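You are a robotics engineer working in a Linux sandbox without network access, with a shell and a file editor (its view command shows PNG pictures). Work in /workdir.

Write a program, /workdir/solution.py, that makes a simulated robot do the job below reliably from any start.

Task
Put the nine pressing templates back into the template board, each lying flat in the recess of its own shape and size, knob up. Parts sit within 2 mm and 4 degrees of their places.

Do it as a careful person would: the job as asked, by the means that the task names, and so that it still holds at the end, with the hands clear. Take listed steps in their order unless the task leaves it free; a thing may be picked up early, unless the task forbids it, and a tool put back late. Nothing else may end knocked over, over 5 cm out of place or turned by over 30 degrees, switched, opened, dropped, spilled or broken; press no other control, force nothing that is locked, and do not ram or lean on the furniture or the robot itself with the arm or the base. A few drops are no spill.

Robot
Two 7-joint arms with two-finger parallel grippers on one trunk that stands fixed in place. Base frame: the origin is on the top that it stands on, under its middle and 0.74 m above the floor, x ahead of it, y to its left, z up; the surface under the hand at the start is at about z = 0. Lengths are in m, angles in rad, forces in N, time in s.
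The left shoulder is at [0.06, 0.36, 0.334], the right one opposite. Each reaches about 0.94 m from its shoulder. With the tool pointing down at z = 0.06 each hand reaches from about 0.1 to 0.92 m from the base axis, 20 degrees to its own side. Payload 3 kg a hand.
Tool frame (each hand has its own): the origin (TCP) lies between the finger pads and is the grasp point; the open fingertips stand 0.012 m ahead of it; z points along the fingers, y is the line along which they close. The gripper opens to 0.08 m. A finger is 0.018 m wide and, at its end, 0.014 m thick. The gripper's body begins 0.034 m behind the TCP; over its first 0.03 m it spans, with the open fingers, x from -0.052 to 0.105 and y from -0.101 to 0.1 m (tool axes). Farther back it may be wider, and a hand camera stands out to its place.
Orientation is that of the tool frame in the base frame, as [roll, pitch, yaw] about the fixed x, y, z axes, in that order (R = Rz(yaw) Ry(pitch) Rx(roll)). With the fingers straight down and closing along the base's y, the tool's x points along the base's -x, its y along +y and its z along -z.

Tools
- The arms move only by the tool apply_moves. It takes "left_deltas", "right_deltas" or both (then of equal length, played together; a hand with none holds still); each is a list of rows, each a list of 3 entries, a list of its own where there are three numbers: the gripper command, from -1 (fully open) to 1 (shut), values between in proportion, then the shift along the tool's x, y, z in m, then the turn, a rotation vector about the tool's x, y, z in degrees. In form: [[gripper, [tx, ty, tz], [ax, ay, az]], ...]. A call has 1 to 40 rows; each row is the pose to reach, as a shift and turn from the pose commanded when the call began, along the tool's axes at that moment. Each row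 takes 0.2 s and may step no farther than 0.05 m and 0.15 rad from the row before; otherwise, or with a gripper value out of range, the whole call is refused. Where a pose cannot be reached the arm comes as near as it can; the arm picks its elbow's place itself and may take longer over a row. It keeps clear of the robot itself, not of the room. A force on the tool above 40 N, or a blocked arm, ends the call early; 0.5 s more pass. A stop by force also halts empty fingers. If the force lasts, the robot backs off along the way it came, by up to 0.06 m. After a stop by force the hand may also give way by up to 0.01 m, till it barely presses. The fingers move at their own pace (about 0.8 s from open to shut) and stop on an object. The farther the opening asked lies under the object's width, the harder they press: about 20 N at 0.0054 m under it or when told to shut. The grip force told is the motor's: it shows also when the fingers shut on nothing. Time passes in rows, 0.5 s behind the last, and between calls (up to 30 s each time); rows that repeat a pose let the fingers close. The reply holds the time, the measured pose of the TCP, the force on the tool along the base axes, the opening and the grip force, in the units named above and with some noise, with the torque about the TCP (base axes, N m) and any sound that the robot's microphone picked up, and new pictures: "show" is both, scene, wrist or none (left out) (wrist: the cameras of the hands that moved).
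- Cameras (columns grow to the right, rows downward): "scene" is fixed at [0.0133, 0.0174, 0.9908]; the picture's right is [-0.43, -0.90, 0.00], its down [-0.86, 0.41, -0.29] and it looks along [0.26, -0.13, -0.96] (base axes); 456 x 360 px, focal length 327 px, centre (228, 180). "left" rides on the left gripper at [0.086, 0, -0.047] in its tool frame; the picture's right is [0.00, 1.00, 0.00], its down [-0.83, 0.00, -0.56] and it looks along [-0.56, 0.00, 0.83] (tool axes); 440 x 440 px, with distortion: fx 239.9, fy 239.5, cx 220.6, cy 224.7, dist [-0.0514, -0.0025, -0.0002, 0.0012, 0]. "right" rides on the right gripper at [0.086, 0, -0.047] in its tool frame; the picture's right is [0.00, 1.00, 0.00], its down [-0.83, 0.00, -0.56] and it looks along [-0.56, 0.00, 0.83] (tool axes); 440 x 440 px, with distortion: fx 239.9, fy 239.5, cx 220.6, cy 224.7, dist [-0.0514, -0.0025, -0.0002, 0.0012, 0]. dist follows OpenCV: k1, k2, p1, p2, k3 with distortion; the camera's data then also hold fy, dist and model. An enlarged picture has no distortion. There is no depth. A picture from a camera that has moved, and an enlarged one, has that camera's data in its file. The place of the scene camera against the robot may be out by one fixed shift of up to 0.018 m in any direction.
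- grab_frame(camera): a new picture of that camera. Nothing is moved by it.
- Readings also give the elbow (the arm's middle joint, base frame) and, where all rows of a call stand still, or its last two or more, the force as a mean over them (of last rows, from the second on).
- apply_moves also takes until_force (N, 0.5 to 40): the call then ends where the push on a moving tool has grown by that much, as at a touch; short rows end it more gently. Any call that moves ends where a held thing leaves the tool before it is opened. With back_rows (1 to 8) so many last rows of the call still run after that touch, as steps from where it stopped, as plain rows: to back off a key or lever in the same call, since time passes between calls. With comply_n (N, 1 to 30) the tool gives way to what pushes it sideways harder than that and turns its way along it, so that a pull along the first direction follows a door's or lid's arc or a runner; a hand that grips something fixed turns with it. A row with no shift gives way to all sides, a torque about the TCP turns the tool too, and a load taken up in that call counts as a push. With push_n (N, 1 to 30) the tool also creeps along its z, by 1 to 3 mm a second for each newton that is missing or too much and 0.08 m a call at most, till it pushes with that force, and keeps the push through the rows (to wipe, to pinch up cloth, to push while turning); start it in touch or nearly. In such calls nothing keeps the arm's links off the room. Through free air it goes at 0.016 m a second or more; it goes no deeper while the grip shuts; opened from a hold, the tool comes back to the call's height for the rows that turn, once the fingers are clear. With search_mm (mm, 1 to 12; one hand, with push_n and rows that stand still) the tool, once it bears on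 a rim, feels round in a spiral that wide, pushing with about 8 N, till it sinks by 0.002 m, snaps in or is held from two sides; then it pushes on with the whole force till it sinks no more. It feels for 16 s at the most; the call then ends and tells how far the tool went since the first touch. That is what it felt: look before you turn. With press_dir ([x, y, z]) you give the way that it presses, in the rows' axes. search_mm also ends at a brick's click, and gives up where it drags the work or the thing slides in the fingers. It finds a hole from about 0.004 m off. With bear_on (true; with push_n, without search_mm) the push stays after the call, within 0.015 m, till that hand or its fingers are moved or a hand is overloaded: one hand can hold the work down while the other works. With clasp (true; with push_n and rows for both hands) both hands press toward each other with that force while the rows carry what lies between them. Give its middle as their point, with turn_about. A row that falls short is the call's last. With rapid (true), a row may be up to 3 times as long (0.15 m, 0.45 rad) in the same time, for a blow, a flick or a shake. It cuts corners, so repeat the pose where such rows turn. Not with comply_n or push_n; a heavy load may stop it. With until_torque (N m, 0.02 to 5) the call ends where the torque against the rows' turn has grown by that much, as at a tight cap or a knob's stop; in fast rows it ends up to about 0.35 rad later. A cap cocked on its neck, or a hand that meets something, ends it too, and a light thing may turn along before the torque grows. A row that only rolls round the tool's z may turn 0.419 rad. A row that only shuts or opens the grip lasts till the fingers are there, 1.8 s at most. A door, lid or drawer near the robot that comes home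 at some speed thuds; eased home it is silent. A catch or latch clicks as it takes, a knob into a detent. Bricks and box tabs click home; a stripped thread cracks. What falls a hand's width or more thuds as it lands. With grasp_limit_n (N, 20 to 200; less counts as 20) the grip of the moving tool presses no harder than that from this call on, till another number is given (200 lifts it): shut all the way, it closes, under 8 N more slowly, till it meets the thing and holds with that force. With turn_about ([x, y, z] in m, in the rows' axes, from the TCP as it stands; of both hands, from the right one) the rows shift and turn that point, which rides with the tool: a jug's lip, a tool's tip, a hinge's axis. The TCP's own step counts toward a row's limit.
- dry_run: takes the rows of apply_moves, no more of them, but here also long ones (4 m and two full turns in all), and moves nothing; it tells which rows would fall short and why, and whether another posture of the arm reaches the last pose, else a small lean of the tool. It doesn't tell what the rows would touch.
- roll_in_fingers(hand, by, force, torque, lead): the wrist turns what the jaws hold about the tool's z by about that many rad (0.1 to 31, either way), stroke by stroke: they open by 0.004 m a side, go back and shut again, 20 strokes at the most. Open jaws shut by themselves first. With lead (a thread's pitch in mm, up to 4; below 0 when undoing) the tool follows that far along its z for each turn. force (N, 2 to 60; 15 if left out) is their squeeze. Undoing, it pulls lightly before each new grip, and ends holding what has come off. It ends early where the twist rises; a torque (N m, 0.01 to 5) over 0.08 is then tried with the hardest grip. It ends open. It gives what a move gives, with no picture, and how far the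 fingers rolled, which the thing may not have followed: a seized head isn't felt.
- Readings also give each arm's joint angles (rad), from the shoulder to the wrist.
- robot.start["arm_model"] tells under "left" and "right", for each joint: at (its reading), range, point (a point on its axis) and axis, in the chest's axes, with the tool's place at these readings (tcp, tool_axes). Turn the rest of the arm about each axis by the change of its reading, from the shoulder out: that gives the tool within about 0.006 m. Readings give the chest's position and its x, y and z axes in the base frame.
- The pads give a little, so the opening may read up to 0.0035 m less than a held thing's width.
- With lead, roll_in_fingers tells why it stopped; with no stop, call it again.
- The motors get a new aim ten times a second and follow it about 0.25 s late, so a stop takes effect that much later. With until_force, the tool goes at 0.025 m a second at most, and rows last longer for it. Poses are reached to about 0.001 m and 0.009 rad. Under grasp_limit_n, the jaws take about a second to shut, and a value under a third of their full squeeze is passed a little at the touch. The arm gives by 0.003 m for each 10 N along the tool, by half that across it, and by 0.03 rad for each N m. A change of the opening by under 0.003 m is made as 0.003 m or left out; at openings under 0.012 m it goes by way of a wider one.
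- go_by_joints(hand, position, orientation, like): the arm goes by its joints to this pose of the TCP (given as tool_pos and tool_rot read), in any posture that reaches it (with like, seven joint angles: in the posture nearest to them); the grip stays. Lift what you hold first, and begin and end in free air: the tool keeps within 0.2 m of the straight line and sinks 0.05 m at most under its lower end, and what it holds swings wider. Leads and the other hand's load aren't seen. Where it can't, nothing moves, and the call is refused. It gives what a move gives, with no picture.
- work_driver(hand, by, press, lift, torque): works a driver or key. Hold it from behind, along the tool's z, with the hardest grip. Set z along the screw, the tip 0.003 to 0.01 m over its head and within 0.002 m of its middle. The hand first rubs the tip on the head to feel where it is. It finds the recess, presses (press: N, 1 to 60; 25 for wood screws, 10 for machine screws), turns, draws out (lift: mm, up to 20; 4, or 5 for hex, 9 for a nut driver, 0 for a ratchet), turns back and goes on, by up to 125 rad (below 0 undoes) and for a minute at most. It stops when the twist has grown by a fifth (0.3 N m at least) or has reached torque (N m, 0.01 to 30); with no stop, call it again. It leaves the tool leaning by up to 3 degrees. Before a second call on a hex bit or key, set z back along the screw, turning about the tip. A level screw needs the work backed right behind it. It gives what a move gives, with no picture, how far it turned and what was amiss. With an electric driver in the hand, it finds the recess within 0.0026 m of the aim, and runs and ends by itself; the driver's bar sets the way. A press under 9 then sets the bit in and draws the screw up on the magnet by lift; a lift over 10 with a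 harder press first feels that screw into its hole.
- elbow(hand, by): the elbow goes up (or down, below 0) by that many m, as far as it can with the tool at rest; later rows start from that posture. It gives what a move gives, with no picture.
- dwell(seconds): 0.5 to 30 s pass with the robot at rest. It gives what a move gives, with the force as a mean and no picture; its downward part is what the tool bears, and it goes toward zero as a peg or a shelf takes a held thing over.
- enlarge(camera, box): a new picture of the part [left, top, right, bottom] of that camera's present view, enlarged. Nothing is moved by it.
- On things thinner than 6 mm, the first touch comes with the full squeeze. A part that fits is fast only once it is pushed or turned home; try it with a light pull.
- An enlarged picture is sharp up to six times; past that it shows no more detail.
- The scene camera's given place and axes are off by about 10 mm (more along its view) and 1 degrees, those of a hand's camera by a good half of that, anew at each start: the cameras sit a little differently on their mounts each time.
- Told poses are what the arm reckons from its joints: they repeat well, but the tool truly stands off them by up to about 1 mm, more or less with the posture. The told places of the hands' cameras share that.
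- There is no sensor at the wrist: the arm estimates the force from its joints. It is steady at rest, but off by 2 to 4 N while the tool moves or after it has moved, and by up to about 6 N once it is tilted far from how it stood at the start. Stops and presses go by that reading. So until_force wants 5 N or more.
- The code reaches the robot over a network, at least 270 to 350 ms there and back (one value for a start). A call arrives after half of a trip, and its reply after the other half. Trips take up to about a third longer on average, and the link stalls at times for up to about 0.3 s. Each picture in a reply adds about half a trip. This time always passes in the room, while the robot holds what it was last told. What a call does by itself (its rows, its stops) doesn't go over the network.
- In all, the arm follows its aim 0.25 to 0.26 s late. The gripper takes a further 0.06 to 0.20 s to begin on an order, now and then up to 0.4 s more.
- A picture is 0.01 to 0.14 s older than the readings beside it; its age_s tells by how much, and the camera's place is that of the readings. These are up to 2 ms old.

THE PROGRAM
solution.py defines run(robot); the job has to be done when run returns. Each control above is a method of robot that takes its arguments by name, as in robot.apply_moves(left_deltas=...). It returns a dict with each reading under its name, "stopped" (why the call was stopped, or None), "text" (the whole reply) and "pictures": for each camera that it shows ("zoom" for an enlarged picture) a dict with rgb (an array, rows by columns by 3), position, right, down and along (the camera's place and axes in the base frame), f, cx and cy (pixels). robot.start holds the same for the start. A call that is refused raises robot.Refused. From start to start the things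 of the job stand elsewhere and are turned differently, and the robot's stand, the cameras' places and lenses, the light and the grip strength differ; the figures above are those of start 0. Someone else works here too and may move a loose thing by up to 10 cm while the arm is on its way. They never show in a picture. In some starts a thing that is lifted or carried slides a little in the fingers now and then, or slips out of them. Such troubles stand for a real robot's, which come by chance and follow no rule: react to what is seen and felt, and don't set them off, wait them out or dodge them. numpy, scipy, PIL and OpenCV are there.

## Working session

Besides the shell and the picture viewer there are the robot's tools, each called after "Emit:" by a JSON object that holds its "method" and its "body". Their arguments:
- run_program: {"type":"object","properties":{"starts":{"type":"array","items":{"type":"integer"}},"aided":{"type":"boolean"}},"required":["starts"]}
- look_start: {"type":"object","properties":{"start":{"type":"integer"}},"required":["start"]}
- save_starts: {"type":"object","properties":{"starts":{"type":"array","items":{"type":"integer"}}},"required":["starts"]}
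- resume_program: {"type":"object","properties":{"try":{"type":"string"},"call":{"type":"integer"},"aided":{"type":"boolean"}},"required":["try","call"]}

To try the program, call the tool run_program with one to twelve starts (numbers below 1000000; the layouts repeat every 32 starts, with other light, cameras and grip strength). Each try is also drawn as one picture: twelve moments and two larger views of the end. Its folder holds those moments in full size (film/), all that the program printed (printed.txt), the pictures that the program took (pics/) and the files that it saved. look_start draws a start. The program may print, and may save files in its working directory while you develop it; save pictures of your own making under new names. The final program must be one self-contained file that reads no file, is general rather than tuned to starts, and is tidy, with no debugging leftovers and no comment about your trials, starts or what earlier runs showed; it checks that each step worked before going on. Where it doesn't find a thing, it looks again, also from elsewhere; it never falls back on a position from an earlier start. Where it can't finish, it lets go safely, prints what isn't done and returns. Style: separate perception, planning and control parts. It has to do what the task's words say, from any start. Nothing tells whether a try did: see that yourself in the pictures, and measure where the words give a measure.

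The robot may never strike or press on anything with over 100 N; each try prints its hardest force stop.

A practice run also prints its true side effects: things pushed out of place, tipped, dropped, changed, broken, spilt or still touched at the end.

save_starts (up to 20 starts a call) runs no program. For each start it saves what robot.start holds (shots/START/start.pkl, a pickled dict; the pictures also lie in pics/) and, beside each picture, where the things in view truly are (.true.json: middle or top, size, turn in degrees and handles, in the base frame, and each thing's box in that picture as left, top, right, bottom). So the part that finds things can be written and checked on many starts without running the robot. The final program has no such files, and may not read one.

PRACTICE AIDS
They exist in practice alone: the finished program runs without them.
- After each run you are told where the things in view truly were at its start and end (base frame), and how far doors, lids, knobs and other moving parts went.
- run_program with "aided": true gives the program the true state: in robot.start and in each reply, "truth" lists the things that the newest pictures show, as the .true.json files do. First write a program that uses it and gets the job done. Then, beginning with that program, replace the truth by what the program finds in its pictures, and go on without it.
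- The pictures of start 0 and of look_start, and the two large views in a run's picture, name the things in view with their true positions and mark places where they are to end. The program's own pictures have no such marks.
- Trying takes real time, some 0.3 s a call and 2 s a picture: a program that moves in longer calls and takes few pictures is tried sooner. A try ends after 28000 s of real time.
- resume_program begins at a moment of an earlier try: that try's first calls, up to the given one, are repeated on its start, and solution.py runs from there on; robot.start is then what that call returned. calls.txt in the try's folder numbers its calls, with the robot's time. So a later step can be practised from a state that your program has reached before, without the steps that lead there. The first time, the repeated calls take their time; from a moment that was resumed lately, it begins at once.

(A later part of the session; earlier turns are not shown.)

```bash
cd /workdir && wc -l parts/* && cat parts/10_head.py parts/20_perception.py
```

```text
  190 parts/10_head.py
  498 parts/20_perception.py
  171 parts/30_survey.py
  466 parts/40_planning.py
  149 parts/50_control.py
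  489 parts/60_job.py
 1963 total
"""Put the nine pressing templates into their recesses in the template board.

Parts of this file:
  shapes      what the templates, the board and the hand look like
  perception  pictures -> poses of board and templates, camera mounts, heights
  planning    kinematics, clearances, grasps and routes
  control     the robot's calls
  the job     survey, pick, insert, check

Poses are 4 x 4 matrices in the base frame; lengths are in metres.
"""
import itertools
import math
from dataclasses import dataclass

import cv2
import numpy as np
from scipy import ndimage
from scipy.optimize import least_squares
from scipy.sparse.csgraph import dijkstra
from scipy.spatial.distance import cdist
from scipy.spatial.transform import Rotation

HANDS = ("right", "left")


# ---------------------------------------------------------------------------
# Shapes
# ---------------------------------------------------------------------------

def make_pose(rotation=None, position=(0.0, 0.0, 0.0)):
    pose = np.eye(4)
    if rotation is not None:
        pose[:3, :3] = rotation
    pose[:3, 3] = position
    return pose


def rot_z(angle):
    angle = np.asarray(angle, float)
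    c, s, o = np.cos(angle), np.sin(angle), np.zeros_like(angle)
    return np.stack([c, -s, o, s, c, o, o, o, o + 1], -1).reshape(angle.shape + (3, 3))


def rot_y(angle):
    angle = np.asarray(angle, float)
    c, s, o = np.cos(angle), np.sin(angle), np.zeros_like(angle)
    return np.stack([c, o, s, o, o + 1, o, -s, o, c], -1).reshape(angle.shape + (3, 3))


def flat_pose(x, y, z, yaw):
    return make_pose(rot_z(yaw), (x, y, z))


def from_step(step):
    """Pose of a six-vector: shift, then rotation vector."""
    return make_pose(Rotation.from_rotvec(step[3:]).as_matrix(), step[:3])


def to_step(pose):
    return np.r_[pose[:3, 3], Rotation.from_matrix(pose[:3, :3]).as_rotvec()]


def inverse(pose):
    return make_pose(pose[:3, :3].T, -pose[:3, :3].T @ pose[:3, 3])


def moved(pose, points):
    return np.asarray(points, float) @ pose[:3, :3].T + pose[:3, 3]


def raised(pose, height):
    return make_pose(None, (0.0, 0.0, height)) @ pose


def yaw_of(pose):
    return math.atan2(pose[1, 0], pose[0, 0])


def tilt_of(pose):
    return math.acos(np.clip(pose[2, 2], -1.0, 1.0))


def is_near(pose, other, distance, angle):
    step = to_step(inverse(pose) @ other)
    return np.linalg.norm(step[:3]) < distance and np.linalg.norm(step[3:]) < angle


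def wrapped(angle):
    return (angle + np.pi) % (2 * np.pi) - np.pi


def at_height(points, z):
    points = np.asarray(points, float)
    return np.c_[points, np.broadcast_to(z, len(points))]


def circle(radius, count=16):
    angles = np.arange(count) * 2 * np.pi / count
    return radius * np.c_[np.cos(angles), np.sin(angles)]


def box_corners(xs, ys, zs):
    return np.array([(x, y, z) for x in xs for y in ys for z in zs], float)


def border_samples(polygon, spacing):
    """Points along an anticlockwise polygon, clear of its corners, and their outward normals."""
    points, normals = [], []
    for start, end in zip(polygon, np.roll(polygon, -1, 0)):
        length = np.linalg.norm(end - start)
        along = (end - start) / length
        steps = np.linspace(0.002, length - 0.002, max(2, int(length / spacing)))
        points.append(start + steps[:, None] * along)
        normals.append(np.tile((along[1], -along[0]), (len(steps), 1)))
    return np.concatenate(points), np.concatenate(normals)


PLATE_THICKNESS = 0.004
KNOB_TOP = 0.024
KNOB_RADIUS = 0.008
BOARD_HEIGHT = 0.019
BOARD_OUTLINE = np.array([(-0.136, -0.115), (0.136, -0.115), (0.136, 0.115), (-0.136, 0.115)])
RECESS_DEPTH = 0.0045
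# A recess wall from rim to felt: (distance outside the plate's outline, depth).
RECESS_WALL = np.array([(0.0015, 0.0), (0.00062, 0.0009), (0.00062, 0.0045)])
WOOD_TINT = np.array([0.115, 0.30])


@dataclass(eq=False)
class Template:
    """A plate with a knob. Its frame lies under the knob, on the plate's underside."""
    name: str
    outline: np.ndarray   # anticlockwise, seen from above
    seat: np.ndarray      # its pose in the board's frame, whose origin is the middle of the top
    tint: np.ndarray      # colour against a grey ground; zero for the black one

    @property
    def is_black(self):
        return not self.tint.any()

    def plate_corners(self):
        return np.r_[at_height(self.outline, 0.0), at_height(self.outline, PLATE_THICKNESS)]


def define_template(name, column, row, tint, outline_mm):
    seat = flat_pose(0.088 * column, 0.074 * row, -RECESS_DEPTH, 0.0)
    return Template(name, np.array(outline_mm) / 1000, seat, np.array(tint, float))


TEMPLATES = [
    define_template("small pocket", -1, 1, (0.10, 0.70),
                    [(-20, 22), (-20, -12.2), (0, -22), (20, -12.2), (20, 22)]),
    define_template("medium pocket", 0, 1, (-0.17, -0.45),
                    [(-23.5, 25.5), (-23.5, -14.1), (0, -25.5), (23.5, -14.1), (23.5, 25.5)]),
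    define_template("large pocket", 1, 1, (0.27, 0.02),
                    [(-27, 29), (-27, -16), (0, -29), (27, -16), (27, 29)]),
    define_template("red collar", -1, 0, (0.52, 0.32),
                    [(-33, 19), (-33, 3), (-12, -13), (35, -21), (22, 19)]),
    define_template("round pocket", 0, 0, (-0.42, -0.27),
                    [(-26, 26), (-26, -11), (-22, -21), (-12, -26), (12, -26), (22, -21),
                     (26, -11), (26, 26)]),
    define_template("green collar", 1, 0, (-0.29, 0.18),
                    [(-22, 19), (-35, -21), (12, -13), (33, 3), (33, 19)]),
    define_template("cuff", -1, -1, (0.0, 0.0),
                    [(-36, 16), (-36, -8), (-28, -16), (28, -16), (36, -8), (36, 16)]),
    define_template("placket", 0, -1, (0.33, 0.50),
                    [(-36, 12), (-36, -12), (26, -12), (37, 0), (26, 12)]),
    define_template("flap", 1, -1, (0.15, -0.29),
                    [(-32, 16), (-32, -5), (0, -18), (32, -5), (32, 16)]),
]
KNOB_POINTS = np.r_[at_height(circle(KNOB_RADIUS), PLATE_THICKNESS),
                    at_height(circle(KNOB_RADIUS), KNOB_TOP)]

FINGERTIP = 0.012
# The hand camera in the tool frame; its axes are the picture's right, its down and its view.
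HAND_CAMERA = make_pose(np.array([[0, 1, 0], [-0.828, 0, -0.5607], [-0.5607, 0, 0.828]]).T,
                        (0.0858, 0.0, -0.0476))


def gripper_solids(opening):
    """Convex point sets in the tool frame that hold what the hand camera sees of the hand."""
    solids = [box_corners((-0.03, 0.021), (-0.1, 0.1), (-0.038, -0.036))]
    for side in (-1, 1):
        inner = opening / 2
        pad = box_corners((-0.009, 0.009), side * (inner + np.array([0.0, 0.014])),
                          (-0.009, FINGERTIP - 0.001))
        root = box_corners((-0.011, 0.011), side * (inner + np.array([0.006, 0.034])), (-0.036,))
        solids += [pad, np.r_[pad[pad[:, 2] < 0], root]]
    return solids


# ---------------------------------------------------------------------------
# Perception: pictures and colours
# ---------------------------------------------------------------------------

TINT_AXES = np.array([[1, -1, 0], [1, 1, -2], [1, 1, 1]]).T / np.array([2 ** 0.5, 6 ** 0.5, 3])


def tints(rgb):
    """Two log-colour components, which shade leaves alone, and the log-lightness."""
    return np.log(rgb + 8.0) @ TINT_AXES


def find_grey(rgb_pictures):
    """The tint that grey things have in a camera."""
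    colours = np.concatenate([tints(rgb[::3, ::3].reshape(-1, 3)) for rgb in rgb_pictures])
    colours = colours[(colours[:, 2] > 4.2) & (colours[:, 2] < 5.4), :2]
    grey = np.array([0.015, 0.045])
    for radius in (0.15, 0.10, 0.06, 0.04):
        near = colours[np.linalg.norm(colours - grey, axis=1) < radius]
        if len(near) > 20:
            grey = np.median(near, 0)
    return np.r_[grey, 0.0]


def ramp(values, low, high):
    return np.clip((values - low) / (high - low), 0.0, 1.0)


def hue_likeness(colours, tint, spread):
    """How far colours share a tint's hue and have at least a good part of its strength."""
    strength = np.linalg.norm(tint)
    along = colours[..., :2] @ tint / strength
    across = colours[..., :2] @ np.array([-tint[1], tint[0]]) / strength
    width = spread * (0.3 + np.abs(along))
    return np.exp(-0.5 * (across / width) ** 2) * ramp(along / strength, 0.35, 0.7)


def black_likeness(colours, lightness):
    """How far colours are neutral and no lighter than the given log-lightness."""
    neutral = 1 - ramp(np.linalg.norm(colours[..., :2], axis=-1), 0.10, 0.22)
    return neutral * (1 - ramp(colours[..., 2] - lightness, 0.12, 0.40))


@dataclass
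class Grid:
    """A patch of the table as an array: rows run along x, columns along y."""
    corner: np.ndarray
    cell: float
    shape: tuple

    @classmethod
    def around(cls, centre, reach, cell):
        reach = np.broadcast_to(reach, 2)
        return cls(np.asarray(centre[:2]) - reach, cell, tuple(int(2 * r / cell) + 1 for r in reach))

    def points(self):
        return np.moveaxis(np.indices(self.shape), 0, -1) * self.cell + self.corner

    def place(self, index):
        return self.corner + np.asarray(index) * self.cell

    def index(self, points):
        return (np.asarray(points)[..., :2] - self.corner) / self.cell


class View:
    """A picture without distortion, its camera's pose, and what the hand hides in it."""

    def __init__(self, picture, tool=None, opening=None):
        self.rgb = cv2.GaussianBlur(np.asarray(picture["rgb"], np.float32), (0, 0), 0.6)
        axes = np.c_[picture["right"], picture["down"], picture["along"]]
        self.told_pose = make_pose(Rotation.from_matrix(axes).as_matrix(), picture["position"])
        self.pose = self.told_pose
        self.focal = float(picture["f"])
        self.centre = np.array([picture["cx"], picture["cy"]]) - 0.5
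        self.size = np.array(self.rgb.shape[1::-1])
        self.grey = np.zeros(3)
        self.hidden = np.zeros(self.rgb.shape[:2], np.uint8)
        self.tool, self.opening = tool, opening

    @property
    def position(self):
        return self.pose[:3, 3]

    def local(self, points):
        return (np.asarray(points, float) - self.position) @ self.pose[:3, :3]

    def project(self, points):
        local = self.local(points)
        return local[..., :2] / np.maximum(local[..., 2:], 1e-3) * self.focal + self.centre

    def rays(self, pixels):
        flat = (pixels - self.centre) / self.focal
        return np.concatenate([flat, np.ones_like(flat[..., :1])], -1) @ self.pose[:3, :3].T

    def pixels_per_metre(self, point):
        return self.focal / max(self.local(point)[2], 0.02)

    def silhouette(self, solids, margin):
        """Mask of convex solids, grown by a margin in metres."""
        mask = np.zeros_like(self.hidden)
        for points in solids:
            if self.local(points)[:, 2].min() < 0.003:
                continue
            hull = cv2.convexHull(np.round(self.project(points)).astype(np.int32))
            cv2.fillConvexPoly(mask, hull, 1)
            width = 2 * margin * self.pixels_per_metre(points.mean(0))
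            cv2.polylines(mask, [hull], True, 1, int(np.clip(width, 1, 200)))
        return mask

    def shows(self, pixels, covered=None):
        """Which pixels lie in the picture and are not hidden."""
        hidden = self.hidden if covered is None else self.hidden | covered
        inside = ((pixels >= 3) & (pixels < self.size - 4)).all(-1)
        index = np.where(inside[..., None], pixels + 0.5, 0).astype(int)
        return inside & (hidden[index[..., 1], index[..., 0]] == 0)

    def sample(self, pixels):
        """Colours at a two-dimensional array of pixels."""
        return cv2.remap(self.rgb, np.clip(pixels, -9, 9999).astype(np.float32), None,
                         cv2.INTER_LINEAR, borderMode=cv2.BORDER_REPLICATE)

    def colours(self, rgb):
        return tints(rgb) - self.grey

    def median_colour(self, points, covered=None):
        pixels = self.project(points)
        pixels = pixels[self.shows(pixels, covered)]
        if len(pixels) < 4:
            return None
        return np.median(self.colours(self.sample(pixels[None])[0]), 0)

    def from_above(self, grid, z):
        """The colours of a level plane on a grid, and where the picture shows it."""
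        points = np.dstack([grid.points(), np.full(grid.shape, z)])
        pixels = self.project(points)
        return self.colours(self.sample(pixels)), self.shows(pixels)


# ---------------------------------------------------------------------------
# Perception: fitting a shape to its edges
# ---------------------------------------------------------------------------

@dataclass
class Fit:
    pose: np.ndarray
    support: float            # share of the visible outline that has an edge where it should
    count: int                # number of such edge points
    information: np.ndarray   # inverse covariance of a step from the pose

    def spread(self):
        """Standard deviations of the pose's shift and turn along its own axes."""
        return np.sqrt(np.diag(np.linalg.inv(self.information)))


class TemplateModel:
    """The outline of a plate, as the border of its colour."""

    def __init__(self, template, sunk=False):
        self.template, self.sunk = template, sunk
        self.darkening = sunk and not template.is_black
        self.points, self.normals = border_samples(template.outline, 0.0015)
        self.inner = at_height(np.r_[self.points - 0.002 * self.normals,
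                                     self.points - 0.004 * self.normals], PLATE_THICKNESS)

    def outline(self, view, pose):
        """Points of the outline, their normals, and the inner edge of the side seen there."""
        eye = moved(inverse(pose), view.position)
        side_seen = (((eye[:2] - self.points) * self.normals).sum(1) > 0) & (not self.sunk)
        return (at_height(self.points, ~side_seen * PLATE_THICKNESS), self.normals,
                at_height(self.points, PLATE_THICKNESS))

    def covered(self, view, pose):
        return view.silhouette([moved(pose, KNOB_POINTS)], 0.0015)

    def colour(self, view, pose):
        """The colour inside the outline, if it is this template's."""
        colour = view.median_colour(moved(pose, self.inner), self.covered(view, pose))
        if colour is None:
            return None
        if self.template.is_black:
            return colour if np.linalg.norm(colour[:2]) < 0.15 else None
        return colour if hue_likeness(colour, self.template.tint, 0.14) > 0.3 else None

    def likeness(self, view, pose):
        colour = self.colour(view, pose)
        if self.template.is_black:
            lightness = 4.2 if colour is None else colour[2]
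            return lambda colours: black_likeness(colours, lightness)
        if colour is None:
< truncated lines 391-407 >
...lled:
                points, normals = border_samples(template.outline + template.seat[:2, 3], 0.0025)
                self.walls = np.r_[self.walls, points]
                self.wall_normals = np.r_[self.wall_normals, normals]

    def outline(self, view, pose):
        eye = moved(inverse(pose), view.position)
        side_seen = ((eye[:2] - self.rim) * self.rim_normals).sum(1) > 0
        slope = ((eye[:2] - self.walls) * self.wall_normals).sum(1) / eye[2]
        level = RECESS_WALL[np.argmin(RECESS_WALL[:, 0] + slope[:, None] * RECESS_WALL[:, 1], 1)]
        walls = at_height(self.walls + level[:, :1] * self.wall_normals, -level[:, 1])
        points = np.r_[at_height(self.rim, side_seen * -BOARD_HEIGHT), walls]
        return points, np.r_[self.rim_normals, -self.wall_normals], points

    def covered(self, view, pose):
        knobs = [moved(pose @ template.seat, KNOB_POINTS) for template in self.filled]
        return view.silhouette(knobs + self.loose, 0.002)

    def likeness(self, view, pose):
        return lambda colours: hue_likeness(colours, WOOD_TINT, 0.13)


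def find_edges(view, outer, inner, normals, reach, likeness, darkening):
    """Along each normal, the offset in pixels at which a colour ends (nan where it doesn't).
    A side face of any colour may lie between the `inner` pixels and the `outer` ones.
    With `darkening` the colour ends at a dark gap, whatever hue that has."""
    offsets = np.arange(-reach - 3.0, reach + 3.01, 0.5)
    along = normals[:, None, ::-1] * (1, -1)

    def profile(pixels):
        lines = pixels[:, None] + offsets[:, None] * normals[:, None]
        rgb = sum(view.sample(lines + k * along) for k in (-1.2, 0.0, 1.2)) / 3
        return rgb, likeness(view.colours(rgb)), rgb[:, 7:-3] - rgb[:, 3:-7]

    (rgb, outside, outer_step), (_, inside, inner_step) = profile(outer), profile(inner)
    outer_change, inner_change = np.linalg.norm((outer_step, inner_step), axis=-1)
    change = outer_change + inner_change
    border = inside[:, :-10] - outside[:, 10:]
    if darkening:
        border = inside[:, :-10] * ((outer_step * rgb[:, :-10] ** 2).sum(-1) < 0)
    peak = (change[:, 1:-1] >= change[:, :-2]) & (change[:, 1:-1] >= change[:, 2:])
    usable = peak & (border[:, 1:-1] > 0.3) & (change[:, 1:-1] > 9.0)
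    strength = np.log1p(outer_change / 3) + 0.7 * np.log1p(inner_change / 3)
    nearness = 1 - 0.3 * (offsets[6:-6] / max(reach, 1.0)) ** 2
    score = usable * (np.sqrt(np.abs(border)) * strength)[:, 1:-1] * nearness
    best = score.argmax(1) + 1
    rows = np.arange(len(best))
    before, top, after = (change[rows, best + k] for k in (-1, 0, 1))
    fine = np.clip(0.5 * (after - before) / np.maximum(2 * top - before - after, 1e-6), -1, 1)
    return np.where(score.max(1) > 0, offsets[best + 5] + 0.5 * fine, np.nan)


def measure_outline(model, view, pose, reach):
    """Visible outline points of a model, their picture normals and the edges found for them."""
    points, normals, inner = model.outline(view, pose)
    pixels, inner = view.project(moved(pose, points)), view.project(moved(pose, inner))
    covered = model.covered(view, pose)
    shown = view.shows(pixels, covered) & view.shows(inner, covered)
    if not shown.any():
        return np.zeros((0, 3)), np.zeros((0, 2)), np.zeros((0, 2))
    points, normals, pixels = points[shown], at_height(normals[shown], 0.0), pixels[shown]
    outward = view.project(moved(pose, points + 1e-4 * normals)) - pixels
    along = view.project(moved(pose, points + 1e-4 * np.cross(normals, (0, 0, 1)))) - pixels
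    across = along[:, ::-1] * (1, -1) / np.linalg.norm(along, axis=1, keepdims=True)
    across *= np.sign((across * outward).sum(1, keepdims=True))
    scale = np.median([view.pixels_per_metre(p) for p in moved(pose, points[::8])])
    offsets = find_edges(view, pixels, inner[shown], across, round(np.clip(reach * scale, 2, 60)),
                         model.likeness(view, pose), model.darkening)
    return points, across, pixels + offsets[:, None] * across


def edge_errors(view, pose, points, across, edges):
    """Distances in pixels from outline points to their edges, and their change with the pose."""
    local = view.local(moved(pose, points))
    errors = ((edges - view.project(moved(pose, points))) * across).sum(1)
    pull = np.c_[across, -(across * local[:, :2]).sum(1) / local[:, 2]] * view.focal / local[:, 2:]
    pull = pull @ view.pose[:3, :3].T @ pose[:3, :3]
    return errors, np.c_[pull, np.cross(points, pull)]


EDGE_NOISE = 1.5   # pixels; generous, since neighbouring edge points err together


def stiffness_of(leeway, frame):
    """The inverse covariance of a step whose parts in another frame have the given spreads."""
    turn, shift = frame[:3, :3], frame[:3, 3]
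    into_frame = np.block([[turn, np.cross(shift, turn.T).T], [np.zeros((3, 3)), turn]])
    return into_frame.T @ np.diag(1 / np.square(leeway)) @ into_frame


def fit_pose(model, views, guess, leeway, reaches, frame=np.eye(4)):
    """Fit a model to its edges. `leeway` is how far each part of the guess may be off: shift and
    turn in axes in which the model has the pose `frame`. `reaches` tells how far to search for
    the edges in successive rounds."""
    stiffness = stiffness_of(leeway, frame)
    pose, information, hits, total = guess, stiffness, 0, 0
    for reach in reaches:
        outlines = [measure_outline(model, view, pose, reach) for view in views]
        total = sum(len(points) for points, _, _ in outlines)
        for _ in range(5):
            information, hits = stiffness.copy(), 0
            pull = -stiffness @ to_step(inverse(guess) @ pose)
            for view, (points, across, edges) in zip(views, outlines):
                found = ~np.isnan(edges[:, 0])
                errors, slopes = edge_errors(view, pose, points[found], across[found], edges[found])
                scale = view.pixels_per_metre(pose[:3, 3])
                weights = (1 + (errors / max(0.8, 0.3 * reach * scale)) ** 2) ** -2 / EDGE_NOISE ** 2
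                information += slopes.T @ (slopes * weights[:, None])
                pull += slopes.T @ (errors * weights)
                hits += int((np.abs(errors) < max(1.0, 0.0005 * scale)).sum())
            pose = pose @ from_step(np.linalg.solve(information, pull))
    return Fit(pose, hits / max(total, 1), hits, information)


FLAT = np.array([0.03, 0.03, 0.001, 0.002, 0.002, 0.5])
LYING = np.array([0.03, 0.03, 0.003, 0.02, 0.02, 0.5])
FREE = np.array([0.03, 0.03, 0.03, 0.3, 0.3, 0.5])
WIDE_SEARCH = (0.008, 0.005, 0.003, 0.0015, 0.0008, 0.0008)
CLOSE_SEARCH = (0.003, 0.0015, 0.0008, 0.0008)


# ---------------------------------------------------------------------------
# Perception: finding the board and the templates
# ---------------------------------------------------------------------------

def turned_patterns(paint, radius, cell, count):
    """A pattern drawn at `count` yaws. `paint(canvas, to_pixels)` draws it."""
    half = int(radius / cell) + 1
    for yaw in np.arange(count) * 2 * np.pi / count:
        def to_pixels(polygon, turn=rot_z(yaw)[:2, :2]):
            return np.round((polygon @ turn.T / cell + half)[:, ::-1] * 16).astype(np.int32)
        canvas = np.zeros((2 * half + 1, 2 * half + 1), np.float32)
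        paint(canvas, to_pixels)
        yield yaw, canvas / np.abs(canvas).sum()


def best_matches(evidence, patterns):
    """For each cell the best score among the patterns centred there, and that pattern's yaw."""
    scores = np.full(evidence.shape, -1.0, np.float32)
    yaws = np.zeros(evidence.shape)
    for yaw, pattern in patterns:
        score = cv2.filter2D(evidence.astype(np.float32), -1, pattern,
                             borderType=cv2.BORDER_CONSTANT)
        yaws[score > scores] = yaw
        scores = np.maximum(scores, score)
    return scores, yaws


def paint_board(canvas, to_pixels):
    cv2.fillConvexPoly(canvas, to_pixels(BOARD_OUTLINE * 1.13), -1.0, shift=4)
    cv2.fillConvexPoly(canvas, to_pixels(BOARD_OUTLINE), 1.0, shift=4)
    for template in TEMPLATES:
        cv2.fillConvexPoly(canvas, to_pixels(template.outline + template.seat[:2, 3]), -2.0, shift=4)


def search_board(model, view, grid):
    """Find the board anywhere on a grid; all six parts of its pose are fitted."""
    colours, shown = view.from_above(grid, BOARD_HEIGHT)
    evidence = (2 * hue_likeness(colours, WOOD_TINT, 0.15) - 1) * shown
    scores, yaws = best_matches(evidence, turned_patterns(paint_board, 0.205, grid.cell, 90))
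    index = np.unravel_index(scores.argmax(), scores.shape)
    guess = flat_pose(*grid.place(index), BOARD_HEIGHT, yaws[index])
    fit = fit_pose(model, [view], guess, (0.03, 0.03, 0.02, 0.03, 0.03, 0.2),
                   (0.012,) + WIDE_SEARCH)
    return fit if scores[index] > 0.1 and fit.support > 0.45 and fit.count > 60 else None


def plate_evidence(template, colours, cell):
    """How much each cell of a view from above looks like this template's plate."""
    if not template.is_black:
        return hue_likeness(colours, template.tint, 0.12)
    size = int(0.05 / cell) | 1
    lightness = cv2.GaussianBlur(colours[..., 2].astype(np.float32), (0, 0), 1.0)
    ground = ndimage.grey_closing(ndimage.grey_opening(lightness, size // 2), size)
    return black_likeness(colours, ground - 0.65)


def has_knob(model, view, pose):
    """Whether a pale knob is seen on a plate of the template's colour."""
    plate = model.colour(view, pose)
    top, neck = (view.median_colour(moved(pose, at_height(circle(0.003), z)))
                 for z in (KNOB_TOP, 2 * PLATE_THICKNESS))
    if plate is None or top is None or neck is None or np.linalg.norm(top[:2]) > 0.2:
        return False
    if model.template.is_black:
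        return top[2] > plate[2] + 0.45 and neck[2] > plate[2] + 0.15
    return top[2] > plate[2] - 0.15


def nearest_views(views, point, count):
    """The views that show a point and its surroundings largest."""
    around = point + at_height(circle(0.03, 6), 0.0)
    showing = [view for view in views if view.shows(view.project(around)).sum() >= 4]
    return sorted(showing, key=lambda view: np.linalg.norm(view.position - point) / view.focal)[:count]


def is_template(model, views, fit):
    """Whether a fit has the outline, the colour and the knob of its template."""
    return (fit.support > 0.55 and fit.count > 25
            and any(has_knob(model, view, fit.pose) for view in views))


def search_template(template, views, grid, z):
    """Fits of a template lying about flat at about height z anywhere on a grid."""
    likeness, shown = 0.0, 0
    for view in views:
        colours, in_view = view.from_above(grid, z + PLATE_THICKNESS)
        likeness, shown = likeness + plate_evidence(template, colours, grid.cell) * in_view, shown + in_view
    likeness, shown = likeness / np.maximum(shown, 1), shown > 0
    size = int(0.04 / grid.cell)
    density = cv2.blur(likeness, (size, size))
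    peaks = np.argwhere((density > 0.15) & (density == ndimage.maximum_filter(density, size)))

    def paint(canvas, to_pixels):
        outline = to_pixels(template.outline)
        cv2.polylines(canvas, [outline], True, -1.0, size // 2, shift=4)
        cv2.fillConvexPoly(canvas, outline, 1.5, shift=4)
        cv2.fillConvexPoly(canvas, to_pixels(circle(0.01)), 0.0, shift=4)

    patterns = list(turned_patterns(paint, 0.054, grid.cell, 60))
    evidence, half, guesses = (2 * likeness - 1) * shown, int(0.07 / grid.cell), []
    for peak in sorted(peaks, key=lambda peak: -density[tuple(peak)])[:30]:
        low = np.maximum(peak - half, 0)
        patch = evidence[low[0]:peak[0] + half + 1, low[1]:peak[1] + half + 1]
        for first in range(0, len(patterns), 10):
            scores, yaws = best_matches(patch, patterns[first:first + 10])
            index = np.unravel_index(scores.argmax(), scores.shape)
            guesses.append((scores[index], flat_pose(*grid.place(low + index), z, yaws[index])))

    model, fits, tried = TemplateModel(template), [], []
    for score, guess in sorted(guesses, key=lambda option: -option[0]):
        near = nearest_views(views, guess[:3, 3], 2)
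        if (score > 0.3 and len(tried) < 12 and any(model.colour(view, guess) is not None for view in near)
                and not any(is_near(guess, other, 0.006, 0.25) for other in tried)):
            tried.append(guess)
            fit = fit_pose(model, near, guess, LYING, WIDE_SEARCH[1:])
            if is_template(model, near, fit):
                fits.append(fit)
    return fits


def refit_template(template, views, guess):
    """The pose of a loose template near a guess: level, unless it is seen not to be."""
    model = TemplateModel(template)
    fit = fit_pose(model, views, guess, FREE, WIDE_SEARCH)
    level = flat_pose(*fit.pose[:3, 3], yaw_of(fit.pose))
    flat = fit_pose(model, views, level, FLAT + (0, 0, 0.01, 0, 0, 0), CLOSE_SEARCH)
    if tilt_of(fit.pose) < 0.04 or flat.support > fit.support - 0.03:
        fit = flat
    return fit if is_template(model, views, fit) else None


# How far a held template may be off, in the tool's axes: the pads keep it centred and square.
STEADY_GRIP = np.array([0.0008, 0.0007, 0.0012, 0.01, 0.015, 0.03])
SLIPPED_GRIP = np.array([0.003, 0.001, 0.004, 0.025, 0.2, 0.4])


def fit_grip(template, view, grip):
    """The fit of a held template whose pose in the tool frame was last `grip`."""
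    model, guess = TemplateModel(template), view.tool @ grip
    steady = fit_pose(model, [view], guess, STEADY_GRIP, CLOSE_SEARCH, grip)
    if steady.support > 0.95:
        return steady
    slips = [(0, 0, drop, 0, pitch, turn) for drop, pitch, turn in
             ((0, 0, 0), (0.004, 0, 0), (0, -0.2, 0), (0, 0.2, 0), (0, 0, -0.3), (0, 0, 0.3))]
    slipped = max((fit_pose(model, [view], view.tool @ from_step(slip) @ grip, SLIPPED_GRIP,
                            WIDE_SEARCH, grip) for slip in np.array(slips)),
                  key=lambda fit: fit.count * fit.support)
    return slipped if slipped.support > steady.support + 0.08 else steady


SEAT_PLAY = np.array([0.001, 0.001, 0.0007, 0.005, 0.005, 0.02])
SEAT_LEEWAY = np.array([0.003, 0.003, 0.003, 0.06, 0.06, 0.1])


def fit_seated(template, views, board):
    """The fit of a template that lies in its recess, if it is seen there."""
    seat, model = board @ template.seat, TemplateModel(template, sunk=True)
    fit = fit_pose(model, views, seat, SEAT_PLAY, CLOSE_SEARCH[1:])
    return fit if is_template(model, views, fit) and is_near(fit.pose, seat, 0.002, 0.04) else None


def is_seated(template, view, board):
    """Whether a close picture shows a template lying level in its recess."""
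    fit = fit_seated(template, [view], board)
    if fit is None or fit.support < 0.7:
        return False
    free = fit_pose(TemplateModel(template, sunk=True), [view], fit.pose, SEAT_LEEWAY,
                    CLOSE_SEARCH[1:])
    return tilt_of(inverse(board) @ free.pose) < 0.04
```

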